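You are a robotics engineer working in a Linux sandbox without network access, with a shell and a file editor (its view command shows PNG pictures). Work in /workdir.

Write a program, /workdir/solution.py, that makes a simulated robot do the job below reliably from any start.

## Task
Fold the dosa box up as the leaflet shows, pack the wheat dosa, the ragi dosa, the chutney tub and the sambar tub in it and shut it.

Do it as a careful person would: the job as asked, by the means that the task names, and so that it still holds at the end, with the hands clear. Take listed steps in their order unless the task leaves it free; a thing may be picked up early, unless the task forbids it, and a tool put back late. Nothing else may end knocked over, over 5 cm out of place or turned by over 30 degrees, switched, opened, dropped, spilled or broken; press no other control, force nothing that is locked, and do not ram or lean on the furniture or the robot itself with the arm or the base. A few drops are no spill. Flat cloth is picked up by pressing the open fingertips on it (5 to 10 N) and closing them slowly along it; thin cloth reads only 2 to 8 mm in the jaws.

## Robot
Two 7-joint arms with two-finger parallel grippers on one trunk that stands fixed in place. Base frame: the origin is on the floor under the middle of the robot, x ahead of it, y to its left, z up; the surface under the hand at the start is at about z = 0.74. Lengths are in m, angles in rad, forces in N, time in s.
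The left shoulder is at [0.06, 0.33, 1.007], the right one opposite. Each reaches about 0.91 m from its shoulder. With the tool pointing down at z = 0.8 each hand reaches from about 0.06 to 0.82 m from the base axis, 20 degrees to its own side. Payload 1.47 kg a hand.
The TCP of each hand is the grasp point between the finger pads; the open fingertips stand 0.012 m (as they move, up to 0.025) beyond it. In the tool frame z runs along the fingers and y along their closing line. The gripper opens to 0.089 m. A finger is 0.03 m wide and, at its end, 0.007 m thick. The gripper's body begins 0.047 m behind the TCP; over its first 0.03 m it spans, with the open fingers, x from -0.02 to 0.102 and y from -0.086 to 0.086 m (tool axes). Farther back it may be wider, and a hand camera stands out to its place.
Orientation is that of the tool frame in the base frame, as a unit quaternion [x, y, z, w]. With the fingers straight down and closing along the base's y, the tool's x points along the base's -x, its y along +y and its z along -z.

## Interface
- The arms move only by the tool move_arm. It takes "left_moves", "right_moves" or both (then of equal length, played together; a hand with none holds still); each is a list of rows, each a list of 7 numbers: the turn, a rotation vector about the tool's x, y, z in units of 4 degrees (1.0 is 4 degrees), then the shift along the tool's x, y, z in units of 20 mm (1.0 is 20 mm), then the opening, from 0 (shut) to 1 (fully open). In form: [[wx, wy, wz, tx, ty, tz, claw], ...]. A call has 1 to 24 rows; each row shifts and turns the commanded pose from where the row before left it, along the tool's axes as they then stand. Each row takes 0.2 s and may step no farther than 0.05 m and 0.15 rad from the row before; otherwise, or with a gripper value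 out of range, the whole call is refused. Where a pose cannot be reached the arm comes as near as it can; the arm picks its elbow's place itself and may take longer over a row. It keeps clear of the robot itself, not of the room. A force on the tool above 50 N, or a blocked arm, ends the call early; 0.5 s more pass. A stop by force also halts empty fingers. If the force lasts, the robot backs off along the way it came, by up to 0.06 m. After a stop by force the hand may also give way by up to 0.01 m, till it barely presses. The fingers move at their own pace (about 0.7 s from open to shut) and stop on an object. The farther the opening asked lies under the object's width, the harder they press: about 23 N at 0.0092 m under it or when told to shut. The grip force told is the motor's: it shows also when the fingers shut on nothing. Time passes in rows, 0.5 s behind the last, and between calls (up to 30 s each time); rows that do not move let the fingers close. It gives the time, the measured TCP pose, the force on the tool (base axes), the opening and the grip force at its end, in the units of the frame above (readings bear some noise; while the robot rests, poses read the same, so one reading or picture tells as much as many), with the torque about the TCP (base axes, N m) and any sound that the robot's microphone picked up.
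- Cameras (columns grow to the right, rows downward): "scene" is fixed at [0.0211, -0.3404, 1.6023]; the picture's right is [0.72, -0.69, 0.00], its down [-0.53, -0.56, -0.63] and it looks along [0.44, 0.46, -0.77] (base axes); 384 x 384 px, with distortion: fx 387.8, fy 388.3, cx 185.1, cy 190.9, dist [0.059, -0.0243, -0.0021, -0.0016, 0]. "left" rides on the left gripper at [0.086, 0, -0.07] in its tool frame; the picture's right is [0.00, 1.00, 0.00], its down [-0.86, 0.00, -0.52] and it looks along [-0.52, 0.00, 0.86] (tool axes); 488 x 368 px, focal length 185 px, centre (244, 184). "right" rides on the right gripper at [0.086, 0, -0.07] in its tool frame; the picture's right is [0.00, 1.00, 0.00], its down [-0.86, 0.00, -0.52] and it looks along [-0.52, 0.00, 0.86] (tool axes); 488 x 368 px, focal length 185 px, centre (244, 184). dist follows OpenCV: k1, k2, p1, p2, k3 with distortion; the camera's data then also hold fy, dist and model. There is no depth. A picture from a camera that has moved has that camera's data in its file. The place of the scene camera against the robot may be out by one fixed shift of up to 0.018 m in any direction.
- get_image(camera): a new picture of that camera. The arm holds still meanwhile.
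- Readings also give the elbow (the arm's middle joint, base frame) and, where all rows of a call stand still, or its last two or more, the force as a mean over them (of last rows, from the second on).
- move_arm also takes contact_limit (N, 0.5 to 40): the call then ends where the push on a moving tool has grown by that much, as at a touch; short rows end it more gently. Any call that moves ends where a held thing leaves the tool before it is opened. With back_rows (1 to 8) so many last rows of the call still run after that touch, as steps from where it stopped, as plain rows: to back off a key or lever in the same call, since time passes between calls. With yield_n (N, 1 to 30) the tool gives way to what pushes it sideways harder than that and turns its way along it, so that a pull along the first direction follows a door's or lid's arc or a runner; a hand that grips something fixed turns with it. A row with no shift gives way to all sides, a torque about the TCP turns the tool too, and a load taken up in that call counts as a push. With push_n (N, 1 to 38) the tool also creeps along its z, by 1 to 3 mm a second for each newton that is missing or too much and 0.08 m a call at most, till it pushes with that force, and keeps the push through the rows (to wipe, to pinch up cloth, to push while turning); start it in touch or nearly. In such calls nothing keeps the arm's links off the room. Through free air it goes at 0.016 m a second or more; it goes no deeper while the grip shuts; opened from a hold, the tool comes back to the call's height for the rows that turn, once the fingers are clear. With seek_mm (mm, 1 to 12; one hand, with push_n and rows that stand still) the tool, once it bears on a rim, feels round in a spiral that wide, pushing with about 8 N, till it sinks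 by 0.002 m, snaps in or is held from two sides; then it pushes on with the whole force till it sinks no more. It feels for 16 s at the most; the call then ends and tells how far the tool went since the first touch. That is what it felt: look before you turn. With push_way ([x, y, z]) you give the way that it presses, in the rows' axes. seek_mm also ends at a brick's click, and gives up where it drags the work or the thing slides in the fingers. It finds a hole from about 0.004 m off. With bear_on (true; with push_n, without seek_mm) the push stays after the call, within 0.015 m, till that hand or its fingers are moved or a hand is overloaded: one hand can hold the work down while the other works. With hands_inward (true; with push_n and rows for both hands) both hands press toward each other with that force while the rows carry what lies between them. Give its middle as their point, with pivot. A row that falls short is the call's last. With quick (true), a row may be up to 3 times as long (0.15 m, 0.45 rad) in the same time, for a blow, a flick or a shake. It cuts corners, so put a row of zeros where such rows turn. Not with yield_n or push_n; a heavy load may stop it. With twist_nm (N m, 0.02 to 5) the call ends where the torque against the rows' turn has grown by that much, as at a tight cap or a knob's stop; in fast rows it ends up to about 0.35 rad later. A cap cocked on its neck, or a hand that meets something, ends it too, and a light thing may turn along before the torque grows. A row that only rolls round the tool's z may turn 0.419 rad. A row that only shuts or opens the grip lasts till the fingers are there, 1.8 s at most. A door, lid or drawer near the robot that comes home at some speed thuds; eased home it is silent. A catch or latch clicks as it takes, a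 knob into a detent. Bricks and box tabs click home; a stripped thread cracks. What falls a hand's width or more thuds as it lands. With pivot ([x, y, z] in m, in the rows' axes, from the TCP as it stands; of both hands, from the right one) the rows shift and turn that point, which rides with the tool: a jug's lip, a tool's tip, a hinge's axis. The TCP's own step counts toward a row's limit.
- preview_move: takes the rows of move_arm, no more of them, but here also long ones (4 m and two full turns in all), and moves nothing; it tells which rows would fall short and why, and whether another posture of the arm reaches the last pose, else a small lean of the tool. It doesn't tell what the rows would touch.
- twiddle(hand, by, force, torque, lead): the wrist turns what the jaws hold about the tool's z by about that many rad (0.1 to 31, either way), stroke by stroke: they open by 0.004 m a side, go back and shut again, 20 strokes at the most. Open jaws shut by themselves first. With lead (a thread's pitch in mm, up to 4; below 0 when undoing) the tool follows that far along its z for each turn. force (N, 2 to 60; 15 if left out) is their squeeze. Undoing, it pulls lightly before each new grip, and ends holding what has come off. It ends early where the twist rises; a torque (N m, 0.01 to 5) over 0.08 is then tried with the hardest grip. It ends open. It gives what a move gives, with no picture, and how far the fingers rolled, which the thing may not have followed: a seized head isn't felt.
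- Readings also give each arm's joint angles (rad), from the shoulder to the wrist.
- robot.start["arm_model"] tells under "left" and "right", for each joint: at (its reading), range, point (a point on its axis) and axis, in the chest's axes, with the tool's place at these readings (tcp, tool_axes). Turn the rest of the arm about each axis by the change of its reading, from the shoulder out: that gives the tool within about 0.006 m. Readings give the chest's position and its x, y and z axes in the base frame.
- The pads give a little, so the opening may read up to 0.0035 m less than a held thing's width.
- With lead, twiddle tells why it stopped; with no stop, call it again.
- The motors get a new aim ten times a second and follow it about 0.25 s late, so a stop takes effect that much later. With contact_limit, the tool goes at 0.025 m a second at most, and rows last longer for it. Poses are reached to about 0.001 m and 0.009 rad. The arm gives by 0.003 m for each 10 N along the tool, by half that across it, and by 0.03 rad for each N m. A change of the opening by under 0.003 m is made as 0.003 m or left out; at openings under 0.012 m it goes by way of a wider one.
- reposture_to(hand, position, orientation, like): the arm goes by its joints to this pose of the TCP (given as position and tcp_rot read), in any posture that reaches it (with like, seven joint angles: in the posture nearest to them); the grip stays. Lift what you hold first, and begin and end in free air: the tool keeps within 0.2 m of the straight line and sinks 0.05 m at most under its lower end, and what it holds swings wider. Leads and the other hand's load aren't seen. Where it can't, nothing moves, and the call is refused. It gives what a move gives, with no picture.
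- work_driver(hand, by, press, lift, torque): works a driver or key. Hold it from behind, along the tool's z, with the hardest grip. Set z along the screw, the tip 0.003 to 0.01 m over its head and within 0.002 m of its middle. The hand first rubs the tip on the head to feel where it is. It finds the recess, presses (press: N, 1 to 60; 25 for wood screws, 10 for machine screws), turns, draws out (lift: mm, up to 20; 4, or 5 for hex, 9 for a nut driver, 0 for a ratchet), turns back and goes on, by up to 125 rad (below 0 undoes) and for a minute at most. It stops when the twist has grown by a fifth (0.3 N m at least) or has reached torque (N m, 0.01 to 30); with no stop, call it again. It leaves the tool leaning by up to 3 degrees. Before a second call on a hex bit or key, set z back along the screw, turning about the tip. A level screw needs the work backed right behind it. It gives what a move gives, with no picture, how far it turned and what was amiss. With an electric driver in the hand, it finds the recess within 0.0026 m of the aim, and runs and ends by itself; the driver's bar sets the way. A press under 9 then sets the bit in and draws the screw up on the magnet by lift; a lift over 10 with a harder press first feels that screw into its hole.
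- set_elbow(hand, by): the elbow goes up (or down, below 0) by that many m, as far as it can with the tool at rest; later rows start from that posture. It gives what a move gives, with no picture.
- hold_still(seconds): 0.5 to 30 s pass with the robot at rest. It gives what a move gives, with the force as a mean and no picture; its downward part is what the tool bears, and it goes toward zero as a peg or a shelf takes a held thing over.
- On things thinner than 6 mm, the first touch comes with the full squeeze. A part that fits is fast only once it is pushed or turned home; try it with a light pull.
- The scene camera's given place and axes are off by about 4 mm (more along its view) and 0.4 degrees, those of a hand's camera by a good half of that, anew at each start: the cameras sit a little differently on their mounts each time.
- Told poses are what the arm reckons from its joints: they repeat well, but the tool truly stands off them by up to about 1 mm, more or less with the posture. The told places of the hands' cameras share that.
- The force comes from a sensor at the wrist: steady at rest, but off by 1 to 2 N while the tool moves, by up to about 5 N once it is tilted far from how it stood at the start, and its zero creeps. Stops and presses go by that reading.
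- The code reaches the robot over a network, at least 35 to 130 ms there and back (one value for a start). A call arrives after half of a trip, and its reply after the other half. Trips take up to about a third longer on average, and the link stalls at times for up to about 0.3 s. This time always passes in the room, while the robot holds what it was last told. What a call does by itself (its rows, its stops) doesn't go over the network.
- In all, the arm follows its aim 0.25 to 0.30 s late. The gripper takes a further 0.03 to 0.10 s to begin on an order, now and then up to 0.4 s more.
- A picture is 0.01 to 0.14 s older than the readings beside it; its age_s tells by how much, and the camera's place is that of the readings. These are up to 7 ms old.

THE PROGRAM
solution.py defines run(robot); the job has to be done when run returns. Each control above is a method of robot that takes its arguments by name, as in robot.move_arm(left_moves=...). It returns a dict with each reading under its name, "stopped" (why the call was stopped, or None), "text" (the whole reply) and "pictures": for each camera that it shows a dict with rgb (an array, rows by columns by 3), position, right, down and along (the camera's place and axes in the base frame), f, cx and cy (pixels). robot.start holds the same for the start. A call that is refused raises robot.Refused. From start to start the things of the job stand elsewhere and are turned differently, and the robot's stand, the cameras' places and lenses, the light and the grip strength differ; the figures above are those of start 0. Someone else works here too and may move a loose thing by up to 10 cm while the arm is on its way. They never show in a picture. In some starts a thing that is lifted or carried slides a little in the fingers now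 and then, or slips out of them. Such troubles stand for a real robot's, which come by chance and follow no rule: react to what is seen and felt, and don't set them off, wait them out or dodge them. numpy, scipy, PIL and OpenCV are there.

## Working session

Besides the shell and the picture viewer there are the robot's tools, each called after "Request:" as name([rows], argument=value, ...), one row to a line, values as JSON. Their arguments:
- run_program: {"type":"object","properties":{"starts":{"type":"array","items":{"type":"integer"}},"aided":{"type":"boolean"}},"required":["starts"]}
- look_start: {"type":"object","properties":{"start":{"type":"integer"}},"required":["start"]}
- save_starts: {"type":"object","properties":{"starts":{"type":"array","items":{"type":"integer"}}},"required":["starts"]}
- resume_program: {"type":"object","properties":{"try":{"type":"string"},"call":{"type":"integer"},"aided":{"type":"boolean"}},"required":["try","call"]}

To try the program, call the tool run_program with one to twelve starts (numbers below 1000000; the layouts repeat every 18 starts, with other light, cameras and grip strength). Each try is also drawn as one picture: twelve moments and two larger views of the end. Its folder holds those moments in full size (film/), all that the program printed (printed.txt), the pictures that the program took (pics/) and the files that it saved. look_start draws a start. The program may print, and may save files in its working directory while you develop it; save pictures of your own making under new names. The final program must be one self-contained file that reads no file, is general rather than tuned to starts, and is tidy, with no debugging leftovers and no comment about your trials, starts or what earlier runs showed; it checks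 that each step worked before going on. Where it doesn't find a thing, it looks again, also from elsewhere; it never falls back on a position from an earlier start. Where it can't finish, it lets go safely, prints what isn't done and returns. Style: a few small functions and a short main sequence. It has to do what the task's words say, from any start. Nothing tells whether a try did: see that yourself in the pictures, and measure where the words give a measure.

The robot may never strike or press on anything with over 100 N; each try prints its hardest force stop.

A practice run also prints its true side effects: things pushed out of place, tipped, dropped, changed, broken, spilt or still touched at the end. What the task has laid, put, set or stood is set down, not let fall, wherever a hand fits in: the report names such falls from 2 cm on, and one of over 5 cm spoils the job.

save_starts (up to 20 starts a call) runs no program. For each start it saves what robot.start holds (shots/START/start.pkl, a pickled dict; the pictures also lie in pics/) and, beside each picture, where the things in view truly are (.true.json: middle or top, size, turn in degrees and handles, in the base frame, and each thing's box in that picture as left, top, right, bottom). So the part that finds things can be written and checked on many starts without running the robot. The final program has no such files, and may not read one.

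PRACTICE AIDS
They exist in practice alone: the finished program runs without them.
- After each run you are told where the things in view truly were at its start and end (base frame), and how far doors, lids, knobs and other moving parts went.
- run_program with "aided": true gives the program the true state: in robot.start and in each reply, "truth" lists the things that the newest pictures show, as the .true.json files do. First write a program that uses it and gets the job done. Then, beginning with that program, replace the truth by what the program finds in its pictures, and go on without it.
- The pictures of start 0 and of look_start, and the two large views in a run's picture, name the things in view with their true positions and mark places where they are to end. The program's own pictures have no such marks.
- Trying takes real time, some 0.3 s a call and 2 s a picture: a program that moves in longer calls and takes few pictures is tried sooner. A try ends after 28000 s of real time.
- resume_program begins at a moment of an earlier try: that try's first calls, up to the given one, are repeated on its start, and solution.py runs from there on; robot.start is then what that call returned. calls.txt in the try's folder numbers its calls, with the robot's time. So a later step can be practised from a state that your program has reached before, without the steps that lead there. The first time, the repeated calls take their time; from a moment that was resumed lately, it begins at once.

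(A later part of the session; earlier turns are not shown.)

```bash
cd /workdir; ls; ls src dev; wc -l src/*.py; cat src/a_core.py
```

```text
dev
pics
runs
shots
solution.py
src
start0
dev:
geo.py
kin.py
lay.py
model.py
mont.py
motion.py
off.py
prim.py
shut.py
start0.py
t1.py
t10.py
t11.py
t12.py
t13.py
t14.py
t15.py
t16.py
t17.py
t18.py
t19.py
t2.py
t20.py
t21.py
t22.py
t23.py
t24.py
t25.py
t26.py
t27.py
t28.py
t29.py
t3.py
t30.py
t4.py
t5.py
t6.py
t7.py
t8.py
t9.py
trav.py

src:
a_core.py
b_box.py
c_see.py
d_plan.py
e_moves.py
  227 src/a_core.py
   87 src/b_box.py
  258 src/c_see.py
  130 src/d_plan.py
  348 src/e_moves.py
 1050 total
"""Fold the dosa box as its leaflet shows, pack the two dosas and the two tubs, and shut it.

Box axes: u runs from the front wall toward the lid, v to its left, z up from the table.
Lengths are in metres; angles are in degrees, except those of the joints.
"""
import re
from collections import namedtuple
from itertools import product

import cv2
import numpy as np
from scipy.ndimage import distance_transform_edt, map_coordinates
from scipy.optimize import least_squares
from scipy.spatial.transform import Rotation as Rot

TABLE, CARD, FULL = 0.7403, 0.003, 0.089
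X, Y, Z = np.eye(3)
LEVEL = X + Y

Pose = namedtuple("Pose", "p R w", defaults=(None, None, None))  # TCP, tool axes, opening
STAY = Pose()


class Trouble(Exception):
    """A step did not go as it should."""


# ---------------------------------------------------------------- geometry

def unit(v):
    return v / np.maximum(np.linalg.norm(v, axis=-1, keepdims=True), 1e-12)


def sin(deg):
    return np.sin(np.radians(deg))


def cos(deg):
    return np.cos(np.radians(deg))


def heading(deg):
    return np.array([cos(deg), sin(deg), 0.0])


def rot(axis, deg):
    return Rot.from_rotvec(np.multiply.outer(np.radians(deg), axis)).as_matrix()


def attitude(camera, lean_to=0.0, lean=0.0):
    """Fingers down, the camera's side toward one heading, the wrist leaning toward another."""
    return rot(heading(lean_to + 90), lean) @ rot(Z, camera) @ rot(X, 180)


def tip(w):
    """How far the fingertips stand beyond the TCP at this opening."""
    return np.sqrt(0.055 ** 2 - (w / 2 - 0.0089) ** 2) - 0.03004


def tips_at(point, R, w, x=0.0, y=0.0):
    """The pose that puts a spot (x, y) of the fingertips' plane on a point."""
    return Pose(point - R @ [x, y, tip(w)], R, w)


def gap(a, b):
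    """The least room between two sets of balls (x, y, z, radius)."""
    apart = np.linalg.norm(a[..., :, None, :3] - b[..., None, :, :3], axis=-1)
    return (apart - a[..., :, None, 3] - b[..., None, :, 3]).min(axis=(-1, -2))


# ---------------------------------------------------------------- the arms

class Chain:
    """An arm's geometry; all methods take many postures at once."""

    HAND = np.array([(0, 0, 0, 0.035), (0, 0.035, -0.06, 0.04), (0, -0.035, -0.06, 0.04),
                     (0, 0, -0.115, 0.06), (0.08, 0, -0.08, 0.04), (0.045, 0, -0.13, 0.035),
                     (0, 0, -0.2, 0.05)])
    LINKS = ((0, 3, 0.065, 4), (3, 4, 0.055, 6), (4, 6, 0.055, 2))

    def __init__(self, start, side):
        model, chest = start["arm_model"][side], np.array(start["chest axes"])
        points = np.array(model["point"] + [model["tcp"]]) @ chest + start["chest position"]
        self.shoulder, self.links = points[0], np.diff(points, axis=0)
        self.axes = unit(np.array(model["axis"]) @ chest)
        self.tool = (np.array(model["tool_axes"]) @ chest).T
        self.at, self.range = np.array(model["at"]), np.array(model["range"])
        self.span = np.linalg.norm(np.diff(points[[0, 3, 4]], axis=0), axis=1).sum()

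    def forward(self, q):
        """The joints' places with the TCP as the last, the joints' axes and the tool's axes."""
        R = np.tile(np.eye(3), (len(q), 1, 1))
        points, axes = [R[:, 0] * 0 + self.shoulder], []
        for axis, link, angle in zip(self.axes, self.links, np.degrees(q - self.at).T):
            axes.append(R @ axis)
            R = R @ rot(axis, angle)
            points.append(points[-1] + R @ link)
        return np.stack(points, 1), np.stack(axes, 1), R @ self.tool

    def solve(self, p, R):
        """Postures with the elbow on top, and how far each is from the arm's limits."""
        sense, moved = np.sign(self.axes[0, 2]), [0, 1, 3, 4, 5, 6]
        bearing = np.arctan2(*(p - self.shoulder).T[1::-1])
        q = np.tile([0, 0.3, 0, 1.5, 0, 1.2, 0], (len(p), 1))
        q[:, 0], q[:, 6] = sense * bearing, sense * (bearing - np.arctan2(R[:, 1, 0], R[:, 0, 0]))
        for _ in range(14):
            points, axes, tool = self.forward(q)
            miss = np.c_[p - points[:, 7], 0.15 * np.cross(tool, R, axis=1).sum(2)]
            J = np.concatenate([np.cross(axes, points[:, 7:] - points[:, :7]), 0.3 * axes], 2)[:, moved]
            change = np.linalg.solve(J @ J.transpose(0, 2, 1) + 2e-4 * np.eye(6), J @ miss[..., None])[..., 0]
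            q[:, moved] += change / np.maximum(1, np.abs(change).max(1, keepdims=True) / 0.5)
            q[:, 3] = np.clip(q[:, 3], 0.5, 3.1)
        q = (q + np.pi) % (2 * np.pi) - np.pi
        angles = np.c_[q - self.range[:, 0], self.range[:, 1] - q, q[:, 5] - 0.2].min(1)
        stretch = self.span - 0.015 - np.linalg.norm(points[:, 4] - self.shoulder, axis=1)
        return q, np.minimum(0.15 * angles - 0.01, stretch) - 10 * np.linalg.norm(miss, axis=1)

    def balls(self, q):
        """Balls (x, y, z, radius) that cover the hand and the arm, the fingers first."""
        points, _, tool = self.forward(q)
        parts = [(points[:, 7] + tool @ ball[:3], ball[3]) for ball in self.HAND]
        parts += [(points[:, a] + t * (points[:, b] - points[:, a]), radius)
                  for a, b, radius, n in self.LINKS for t in np.linspace(0, 1, n)]
        parts += [(points[:, 0] - down * Z, 0.07) for down in (0.1, 0.2)]
        return np.stack([np.c_[p, np.full(len(q), radius)] for p, radius in parts], 1)


def rows_of(start, way, step):
    """The poses, one for each row, that lead through these waypoints."""
    poses = [start]
    for goal in way:
        now = poses[-1]
        goal = Pose(*(a if b is None else b for a, b in zip(now, goal)))
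        turn = Rot.from_matrix(now.R.T @ goal.R).as_rotvec()
        n = max(1, int(np.ceil(max(np.linalg.norm(goal.p - now.p) / step, np.linalg.norm(turn) / 0.14) - 1e-6)))
        poses += [Pose(now.p + t * (goal.p - now.p), now.R @ Rot.from_rotvec(t * turn).as_matrix(),
                       now.w + t * (goal.w - now.w)) for t in np.arange(1, n + 1) / n]
    return poses[1:]


def row(a, b):
    turn = Rot.from_matrix(a.R.T @ b.R).as_rotvec(degrees=True)
    return np.r_[turn / 4, a.R.T @ (b.p - a.p) / 0.02, np.clip(b.w / FULL, 0, 1)].tolist()


class Arm:
    """One arm with its hand. Both arms share one dict of the newest readings."""

    def __init__(self, robot, readings, side):
        self.robot, self.readings, self.side = robot, readings, side
        self.chain = Chain(robot.start, side)
        self.aim = self.pose()
        self.give = None
        self.mount = np.zeros(6)
        self.other = None

    def read(self, name):
        return np.array(self.readings[f"{self.side}_{name}"], float)

    def pose(self):
        return Pose(self.read("position"), Rot.from_quat(self.read("tcp_rot")).as_matrix(),
                    float(self.read("grip_width")))

    def force(self):
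        return self.read("ft_force")

    def balls(self):
        return self.chain.balls(self.read("joint angles")[None])[0]

    def call(self, control, **arguments):
        self.readings.update(getattr(self.robot, control)(**arguments))
        return self.readings

    def wait(self, seconds):
        self.call("hold_still", seconds=seconds)

    def sync(self):
        self.aim = self.pose()._replace(w=self.aim.w)

    def run(self, *way, step=0.04, carrying=False, **options):
        """Move through the waypoints; gives the reason if the move ended early."""
        poses = rows_of(self.aim, way, step)
        while poses:
            part = poses[:24]
            rows = [row(a, b) for a, b in zip([self.aim] + part, part)]
            reply = self.call("move_arm", **{self.side + "_moves": rows}, **options)
            self.aim = part[-1]
            why = reply["stopped"] or ("a row fell short" if "short" in reply["text"] else None)
            if why:
                self.sync()
                if carrying or "left the tool" not in why:
                    return why
                done = max(int(re.search(r"row (\d+)", why).group(1)) - 1, 0)
                poses = rows_of(self.aim, poses[done:], step * 1.01)
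            else:
                poses = poses[24:]
        return None

    def go(self, *way, **options):
        """Move through the waypoints, all of them."""
        why = self.run(*way, **options)
        if why:
            raise Trouble(f"the {self.side} hand was held up: {why}")

    def by(self, *shifts, **options):
        self.go(*[Pose(self.aim.p + shift) for shift in shifts], **options)

    def bear(self, against):
        """Press the card onto the table and keep pressing, braced against a push on it."""
        p, R, _ = self.aim
        slant = (0.42 * unit((self.chain.shoulder - p) * LEVEL) - 0.2 * R[:, 2]) * LEVEL - Z
        self.give = -0.011 * slant
        self.go(*[STAY] * 8, push_n=33 / np.linalg.norm(slant), push_way=list(R.T @ unit(slant)), bear_on=True)
        for _ in range(3):
            off = (self.force() - against) * LEVEL
            if np.linalg.norm(off) < 2.5 and self.force()[2] > 25:
                break
            self.give -= 0.0004 * off
            self.go(Pose(self.aim.p + 0.0004 * off), STAY, STAY, push_n=33, push_way=list(R.T @ -Z), bear_on=True)

    def unbear(self):
        """Ease off the way the arm has given, so that the card stays where it is."""
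        if self.give is not None:
            give, self.give = self.give, None
            self.sync()
            self.by(give / 2, give, give + 0.004 * Z, give + 0.05 * Z, step=0.02)
            self.sync()
```

```bash
cd /workdir; cat src/b_box.py src/c_see.py
```

```text
# ---------------------------------------------------------------- the box

Panel = namedtuple("Panel", "parent hinge out outline")  # as it lies in the flat blank
SIDE, END, WALL = 0.1015, 0.0865, 0.048  # the base's half width and half length, the walls' height
HALVES = {"left": 1, "right": -1}


def mirrored(*corners):
    return [*corners, *[(u, -v) for u, v in corners[::-1]]]


PANELS = {
    "base": Panel(None, (END, 0), 180, mirrored((-END, SIDE), (END, SIDE))),
    "front wall": Panel("base", (-END, 0), 180, mirrored((-0.1345, SIDE), (-END, SIDE))),
    "wall top": Panel("front wall", (-0.1345, 0), 180, mirrored((-0.1415, 0.0985), (-0.1345, 0.0985))),
    "inner wall": Panel("wall top", (-0.1415, 0), 180, mirrored(
        (-0.1877, 0.039), (-0.1905, 0.04), (-0.1905, 0.072), (-0.1877, 0.073), (-0.1877, 0.0962), (-0.1415, 0.0985))),
    "back wall": Panel("base", (END, 0), 0, mirrored((END, SIDE), (0.1345, SIDE))),
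    "lid": Panel("back wall", (0.1345, 0), 0, mirrored((0.1345, 0.0965), (0.297, 0.0965))),
    "flap": Panel("lid", (0.297, 0), 0, mirrored((0.297, 0.0925), (0.3375, 0.0805))),
}
for half, g in HALVES.items():
    for name, parent, hinge, out, outline in (
            ("side", "base", (0, SIDE), 90, ((-0.0835, SIDE), (0.083, SIDE), (0.083, 0.15), (-0.0835, 0.15))),
            ("front ear", half + " side", (-0.0835, 0), 180,
             ((-0.0835, 0.105), (-0.1425, 0.105), (-0.1425, 0.138), (-0.1225, 0.148), (-0.0835, 0.148))),
            ("back ear", half + " side", (0.083, 0), 0,
             ((0.083, 0.105), (0.138, 0.105), (0.138, 0.138), (0.118, 0.148), (0.083, 0.148))),
            ("wing", "lid", (0.2275, 0.0965), 90,
             ((0.14, 0.0965), (0.147, 0.1125), (0.16, 0.125), (0.181, 0.1365), (0.277, 0.1365), (0.292, 0.0965)))):
        PANELS[f"{half} {name}"] = Panel(parent, (hinge[0], g * hinge[1]), g * out, [(u, g * v) for u, v in outline])


class Box:
    """The box at a place (x, y, yaw) with the angles of its folds; the base's is that of tipping over backward."""

    def __init__(self, place=(0, 0, 0), folds=()):
        self.place, self.folds = np.array(place, float), dict(folds)
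        self.o, self.R = np.r_[self.place[:2], TABLE], rot(Z, self.place[2])

    def at(self, u, v, z):
        return self.o + self.R @ [u, v, z]

    def attitude(self, camera, lean_to=0.0, lean=0.0):
        return self.R @ attitude(camera, lean_to, lean)

    def folded(self, folds):
        return Box(self.place, {**self.folds, **folds})

    def frames(self):
        """For each panel the turn and the shift that take it from the flat blank to where it is."""
        frames = {None: (self.R, self.o)}
        for name, panel in PANELS.items():
            R, shift = frames[panel.parent]
            turn = rot(heading(panel.out - 90), self.folds[name]) if self.folds.get(name) else np.eye(3)
            hinge = np.r_[panel.hinge, CARD / 2]
            frames[name] = R @ turn, shift + R @ (hinge - turn @ hinge)
        return frames

    def points(self, panels, flat):
        """Where points of the flat blank are, each on the panel of that number."""
        turns, shifts = map(np.array, zip(*list(self.frames().values())[1:]))
        return np.einsum("nij,nj->ni", turns[panels], flat) + shifts[panels]

    def rim(self):
        return self.points(RIM.panel, RIM.point)

    def balls(self):
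        return np.c_[self.rim()[::3], np.zeros(len(RIM.panel[::3]))]


def sample_rims():
    """Points round each panel: its number, the point, the rim's direction and whether it is a cut edge."""
    samples = []
    for number, (name, panel) in enumerate(PANELS.items()):
        corners = np.c_[panel.outline, np.full(len(panel.outline), CARD / 2)]
        creases = [p for other, p in PANELS.items() if other == name != "base" or p.parent == name]
        for a, b in zip(corners, np.roll(corners, -1, 0)):
            cut = all(np.abs(([a, b] - np.r_[p.hinge, 0]) @ heading(p.out)).max() > 0.001 for p in creases)
            n = max(1, round(np.linalg.norm(b - a) / 0.007))
            samples += [(number, a + (k + 0.5) / n * (b - a), unit(b - a), cut) for k in range(n)]
    return namedtuple("Rim", "panel point along cut")(*map(np.array, zip(*samples)))


RIM = sample_rims()


# ---------------------------------------------------------------- seeing

class View:
    """A hand camera's picture, split into the colour measures that tell the things apart."""

    def __init__(self, arm):
        picture = arm.call("get_image", camera=arm.side)["pictures"][arm.side]
        self.arm, self.eye = arm, np.array(picture["position"])
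        self.axes = np.array([picture[k] for k in ("right", "down", "along")])
        self.f, self.centre = picture["f"], np.array([picture["cx"], picture["cy"]])
        rgb = cv2.GaussianBlur(picture["rgb"].astype(np.float32), (0, 0), 0.7) + 4
        self.shape = rgb.shape[:2]
        white = np.median(rgb[-28:-4, 190:-190].reshape(-1, 3), axis=0)  # the gripper's own body
        r, g, b = np.moveaxis(rgb / white * white.mean(), 2, 0)
        self.light, self.green, self.brown = g, 2 * g - r - b, r - b
        self.tint, self.warmth = np.log(g * g / r / b), np.log(r / b)
        self.table = ((cv2.blur(self.tint, (3, 3)) > 0.11) & (np.abs(self.warmth) < 0.4)).astype(np.float32)
        p, R, w = arm.pose()
        fingers = np.array([(0, k * y, z, radius) for k in (-1, 1) for y, z, radius in (
            (w / 2 + 0.003, tip(w) - 0.008, 0.018), (w / 2 + 0.007, tip(w) - 0.03, 0.02),
            (w / 2 + 0.012, tip(w) - 0.055, 0.023), (w / 4 + 0.035, -0.05, 0.025))])
        self.screens = np.r_[np.c_[p + fingers[:, :3] @ R.T, fingers[:, 3]], arm.other.balls()]

    def frame(self):
        """The camera's place and axes, put right by what is known of its mount."""
        axes = Rot.from_rotvec(self.arm.mount[3:]).as_matrix() @ self.axes
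        return self.eye + self.arm.mount[:3] @ self.axes, axes

    def pixels(self, points):
        eye, axes = self.frame()
        local = (points - eye) @ axes.T
        return self.f * local[..., :2] / np.maximum(local[..., 2:], 0.01) + self.centre

    def on_plane(self, pixels, z):
        eye, axes = self.frame()
        rays = np.c_[(pixels - self.centre) / self.f, np.ones(len(pixels))] @ axes
        return eye + rays * (z - eye[2]) / np.minimum(rays[:, 2:], -0.05)

    def shows(self, points):
        """Which points lie in the picture, hidden by neither hand."""
        pixels, rays = self.pixels(points), points - self.eye
        inside = np.all((pixels > 3) & (pixels < np.subtract(self.shape[::-1], (4, 55))), axis=1)
        balls = self.screens[:, :3] - self.eye
        nearest = np.clip(rays @ balls.T / np.sum(rays ** 2, 1)[:, None], 0, 1)[..., None] * rays[:, None]
        return inside & np.all(np.linalg.norm(nearest - balls, axis=2) > self.screens[:, 3], axis=1)

    def shadow(self, box):
        """The pixels that the box covers."""
        mask, frames = np.zeros(self.shape, np.uint8), box.frames()
        for name, panel in PANELS.items():
            R, shift = frames[name]
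            corners = np.array([(u, v, z) for u, v in panel.outline for z in (0, CARD)]) @ R.T + shift
            pixels = np.clip(self.pixels(corners), -2e4, 2e4)
            cv2.fillConvexPoly(mask, cv2.convexHull(np.round(pixels * 16).astype(np.int32)), 1, shift=4)
        return mask


def sample(image, pixels, outside=0.0):
    return map_coordinates(image, np.moveaxis(pixels[..., ::-1], -1, 0), order=1, cval=outside)


def rim_in(view, box, chosen):
    """The chosen rim points that show: their numbers, their pixels and the directions across the rim."""
    points = box.rim()[chosen]
    pixels = view.pixels(points)
    along = unit(view.pixels(box.points(RIM.panel, RIM.point + 0.002 * RIM.along)[chosen]) - pixels)
    shown = view.shows(points)
    return np.flatnonzero(chosen)[shown], pixels[shown], along[shown, ::-1] * [1, -1]


def profiles(image, pixels, across, offsets):
    """The image along short lines across a rim."""
    lines = pixels[:, None] + offsets[:, None] * across[:, None]
    along = across[:, None, ::-1] * [1, -1]
    return np.mean([sample(image, lines + k * along) for k in (-1.5, 0, 1.5)], axis=0)


def outline_marks(view, box, offsets):
    """Rim points that stand against the background, and how well the table begins at each offset from them."""
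    numbers, pixels, across = rim_in(view, box, RIM.panel >= 0)
    mask = view.shadow(box).astype(np.float32)
    across = across * np.sign(sample(mask, pixels - 4 * across) - sample(mask, pixels + 4 * across))[:, None]
    faces = np.array([RIM.point[numbers] + k * CARD / 2 * Z for k in (-1, 1)])
    outer = np.argmax([np.sum(view.pixels(box.points(RIM.panel[numbers], f)) * across, 1) for f in faces], axis=0)
    flat = faces[outer, np.arange(len(numbers))]
    pixels = view.pixels(box.points(RIM.panel[numbers], flat))
    keep = sample(mask, pixels + 1.8 * across) < 0.3
    pixels, across = pixels[keep], across[keep]
    rise = profiles(view.green, pixels, across, offsets + 1.2) - profiles(view.green, pixels, across, offsets - 1.2)
    rise *= profiles(view.table, pixels, across, offsets + 3) * (profiles(view.warmth, pixels, across, offsets - 5) < 0.4)
    return RIM.panel[numbers][keep], flat[keep], pixels, across, rise / 8


def edge_marks(view, box, offsets):
    """Rim points on raised cut edges, and how well the brown flutes show at each offset from them."""
    numbers, pixels, across = rim_in(view, box, RIM.cut & (box.rim()[:, 2] > TABLE + 0.025))
    a, b, c = (profiles(view.brown, pixels, across, offsets + k) for k in (-4, 0, 4))
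    return RIM.panel[numbers], RIM.point[numbers], pixels, across, (b - np.maximum(a, c)) / 8


def matches(view, box, reach):
    """The box's rim points that are found within reach: panels, flat points, found pixels and directions."""
    offsets, found = np.arange(-reach, reach + 0.1, 0.25), []
    for marks in (outline_marks, edge_marks):
        panels, flat, pixels, across, strength = marks(view, box, offsets)
        best = np.argmax(strength * (1 - 0.3 * (offsets / reach) ** 2), axis=1)
        good = (strength[np.arange(len(best)), best] > 1) & (np.abs(offsets[best]) < reach)
        found.append([a[good] for a in (panels, flat, pixels + offsets[best, None] * across, across)])
    return [np.concatenate(parts) for parts in zip(*found)]


def fit(views, box, calibrate=False):
    """The box's place and folds, and on request the cameras' mounts, that best explain the pictures."""
    names = [name for name, angle in box.folds.items() if angle and name != "base"]
    arms = list({view.arm.side: view.arm for view in views}.values()) if calibrate else []
    guess = np.concatenate([box.place, [box.folds[name] for name in names], np.zeros(6 * len(arms))])
    doubt = np.r_[0.005, 0.005, 2, [2.0] * len(names), [0.002, 0.002, 0.003, 0.004, 0.004, 0.004] * len(arms)]

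    def state(x):
        values = guess + x * doubt
        for arm, mount in zip(arms, values[3 + len(names):].reshape(-1, 6)):
            arm.mount = mount
        folds = dict(zip(names, values[3:]))
        if box.folds.get("base"):
            folds["base"] = folds["back wall"]
        return Box(values[:3], {**box.folds, **folds})

    def misses(x, found):
        trial = state(x)
        off = np.concatenate([np.sum((view.pixels(trial.points(panels, flat)) - pixels) * across, 1)
                              for view, (panels, flat, pixels, across) in zip(views, found)])
        return np.r_[np.sign(off) * np.sqrt(np.log1p(off ** 2 / loose ** 2)) * loose, x]

    x = np.zeros(len(guess))
    for reach in (12, 6, 3):
        loose = reach / 4
        x = least_squares(misses, x, args=([matches(view, state(x), reach) for view in views],), max_nfev=8).x
    return state(x)


def agreement(view, box):
    """The share of the box's outline in the picture that does border on the table."""
    strength = outline_marks(view, box, np.arange(-1.5, 1.6, 0.5))[-1]
    return np.sum(strength.max(1, initial=0) > 1) / max(len(strength), 30)


def search(views, box, span):
    """The place within span (x, y, yaw) of the box's at which its outline suits the pictures best."""
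    inner, outer = [], []
    for view in views:
        mask = view.shadow(box)
        wide, narrow = cv2.dilate(mask, np.ones((11, 11))), cv2.erode(mask, np.ones((9, 9)))
        for rings, shape in ((inner, narrow), (outer, wide)):
            ring = np.concatenate(cv2.findContours(shape, cv2.RETR_EXTERNAL, cv2.CHAIN_APPROX_NONE)[0])[::8, 0]
            rings.append((view.on_plane(ring, TABLE) - box.o) @ box.R)

    def scores(places):
        total = 0
        for view, *rings in zip(views, inner, outer):
            card = (1 - view.table) * (np.abs(view.warmth) < 0.3) * (view.light > np.median(view.light[view.table > 0]))
            for ring, image in zip(rings, (card, view.table)):
                pixels = view.pixels(placed(places, ring + TABLE * Z))
                total = total + sample(cv2.blur(image.astype(np.float32), (7, 7)), pixels, 0.3).mean(1)
        return total

    coarse = grid(box.place, span, (0.02, 0.02, 8))
    fine = np.concatenate([grid(place, (0.01, 0.01, 4), (0.005, 0.005, 2)) for place in coarse[np.argsort(-scores(coarse))[:12]]])
    return Box(fine[np.argmax(scores(fine))], box.folds)


def grid(middle, span, step):
    return middle + np.array(list(product(*[np.arange(-round(a / b), round(a / b) + 1) * b for a, b in zip(span, step)])))


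def placed(places, points):
    """Points that are given for a box at the origin, for the box at each of these places."""
    return points @ rot(Z, places[:, 2]).transpose(0, 2, 1) + (places * LEVEL)[:, None]


def scan(view, box, name, angles):
    """The box with that fold at whichever of these angles explains the picture best."""
    def merit(trial):
        marks = sum(np.clip(f(view, trial, np.array([-1.0, 0, 1]))[-1].max(1, initial=0), 0, 1.5).sum()
                    for f in (outline_marks, edge_marks))
        return marks - 0.02 * np.sum(view.table * view.shadow(trial))

    linked = ("base", "back wall") if name == "base" else (name,)
    return max((box.folded(dict.fromkeys(linked, angle)) for angle in angles), key=merit)


def blobs(mask, least):
    """The outlines of a mask's patches, the largest first."""
    mask = cv2.morphologyEx(mask.astype(np.uint8), cv2.MORPH_OPEN, np.ones((least, least)))
    return sorted(cv2.findContours(mask, cv2.RETR_EXTERNAL, cv2.CHAIN_APPROX_NONE)[0], key=cv2.contourArea, reverse=True)


class Room:
    """The table from above: how far each spot is from the board and from what stands tall."""

    CELL = 0.005
    CELLS = grid(np.array([0.55, 0, TABLE]), (0.55, 0.9, 0), (CELL, CELL, 1)).reshape(221, 361, 3)

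    def __init__(self, views, box):
        table, wood, covered = np.zeros((3, *self.CELLS.shape[:2]), bool)
        for view in views:
            pixels = view.pixels(self.CELLS)
            shown = view.shows(self.CELLS.reshape(-1, 3)).reshape(table.shape)
            table |= shown & (sample(view.table, pixels) > 0.5)
            wood |= shown & (sample(view.warmth, pixels) > 0.35)
            covered |= sample(cv2.dilate(view.shadow(box), np.ones((9, 9))), pixels) > 0
        self.front = self.CELLS[np.argmax(cv2.erode(table.astype(np.uint8), np.ones((1, 41))).any(1)), 0, 0]
        beyond = self.CELLS[..., 0] > self.front + 0.01
        patches = blobs(wood & ~table & beyond, 3)
        if not patches:
            raise Trouble("the board is not in view")
        board = cv2.fillConvexPoly(np.zeros(table.shape, np.uint8), cv2.convexHull(patches[0]), 1)
        self.board_middle = self.CELLS[board > 0].mean(0)
        tall = beyond & ~table & ~covered & (cv2.dilate(board, np.ones((7, 7))) == 0)
        tall = cv2.morphologyEx(tall.astype(np.uint8), cv2.MORPH_OPEN, np.ones((5, 5)))
        self.board, self.tall = [(distance_transform_edt(m == 0) - distance_transform_edt(m)) * self.CELL
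                                 for m in (board, tall)]

    def distance(self, field, points):
        return sample(field, ((points - self.CELLS[0, 0]) / self.CELL)[..., 1::-1], outside=0.1)

    def around(self, balls):
        """The least room between these balls and the leaflet or the walls."""
        return np.min(self.distance(self.tall, balls[..., :3]) - balls[..., 3], axis=-1)

    def ground(self, points):
        """How far these points are from all else that is on the table."""
        return np.minimum(self.distance(self.board, points), self.distance(self.tall, points)).min(-1)


Food = namedtuple("Food", "length width height tint warmth grip spot")  # grip in N, spot in the box
FOODS = {
    "wheat dosa": Food(0.128, 0.033, 0.031, (0.185, 0.45), (0.45, 1.05), 2.5, (0.003, 0.055)),
    "ragi dosa": Food(0.128, 0.033, 0.031, (-0.2, 0.05), (0.33, 0.85), 2.5, (0.003, 0.006)),
    "chutney tub": Food(0.051, 0.051, 0.034, (0.55, 3), (-0.3, 0.8), 6, (0.037, -0.052)),
    "sambar tub": Food(0.051, 0.051, 0.034, (-0.4, 1.5), (0.95, 4), 6, (-0.028, -0.052)),
}


def find_food(view, food, support):
    """The middle of a food's underside and the heading of its length, or None; support gives the height under a spot."""
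    tint, warmth = cv2.blur(view.tint, (3, 3)), cv2.blur(view.warmth, (3, 3))
    mask = (food.tint[0] < tint) & (tint < food.tint[1]) & (food.warmth[0] < warmth) & (warmth < food.warmth[1])
    for patch in blobs(mask & (view.light > 25), 5)[:4]:
        z = TABLE
        for _ in range(2):
            outline = view.on_plane(patch[:, 0], z + food.height / 2)[:, :2]
            middle, size, turn = cv2.minAreaRect(outline.astype(np.float32))
            z = support(np.r_[middle, TABLE])
        if 0.75 < max(size) / food.length < 1.6 and 0.6 < min(size) / food.width < 1.5:
            return np.r_[middle, z], turn + 90 * (size[1] > size[0])
    return None
```

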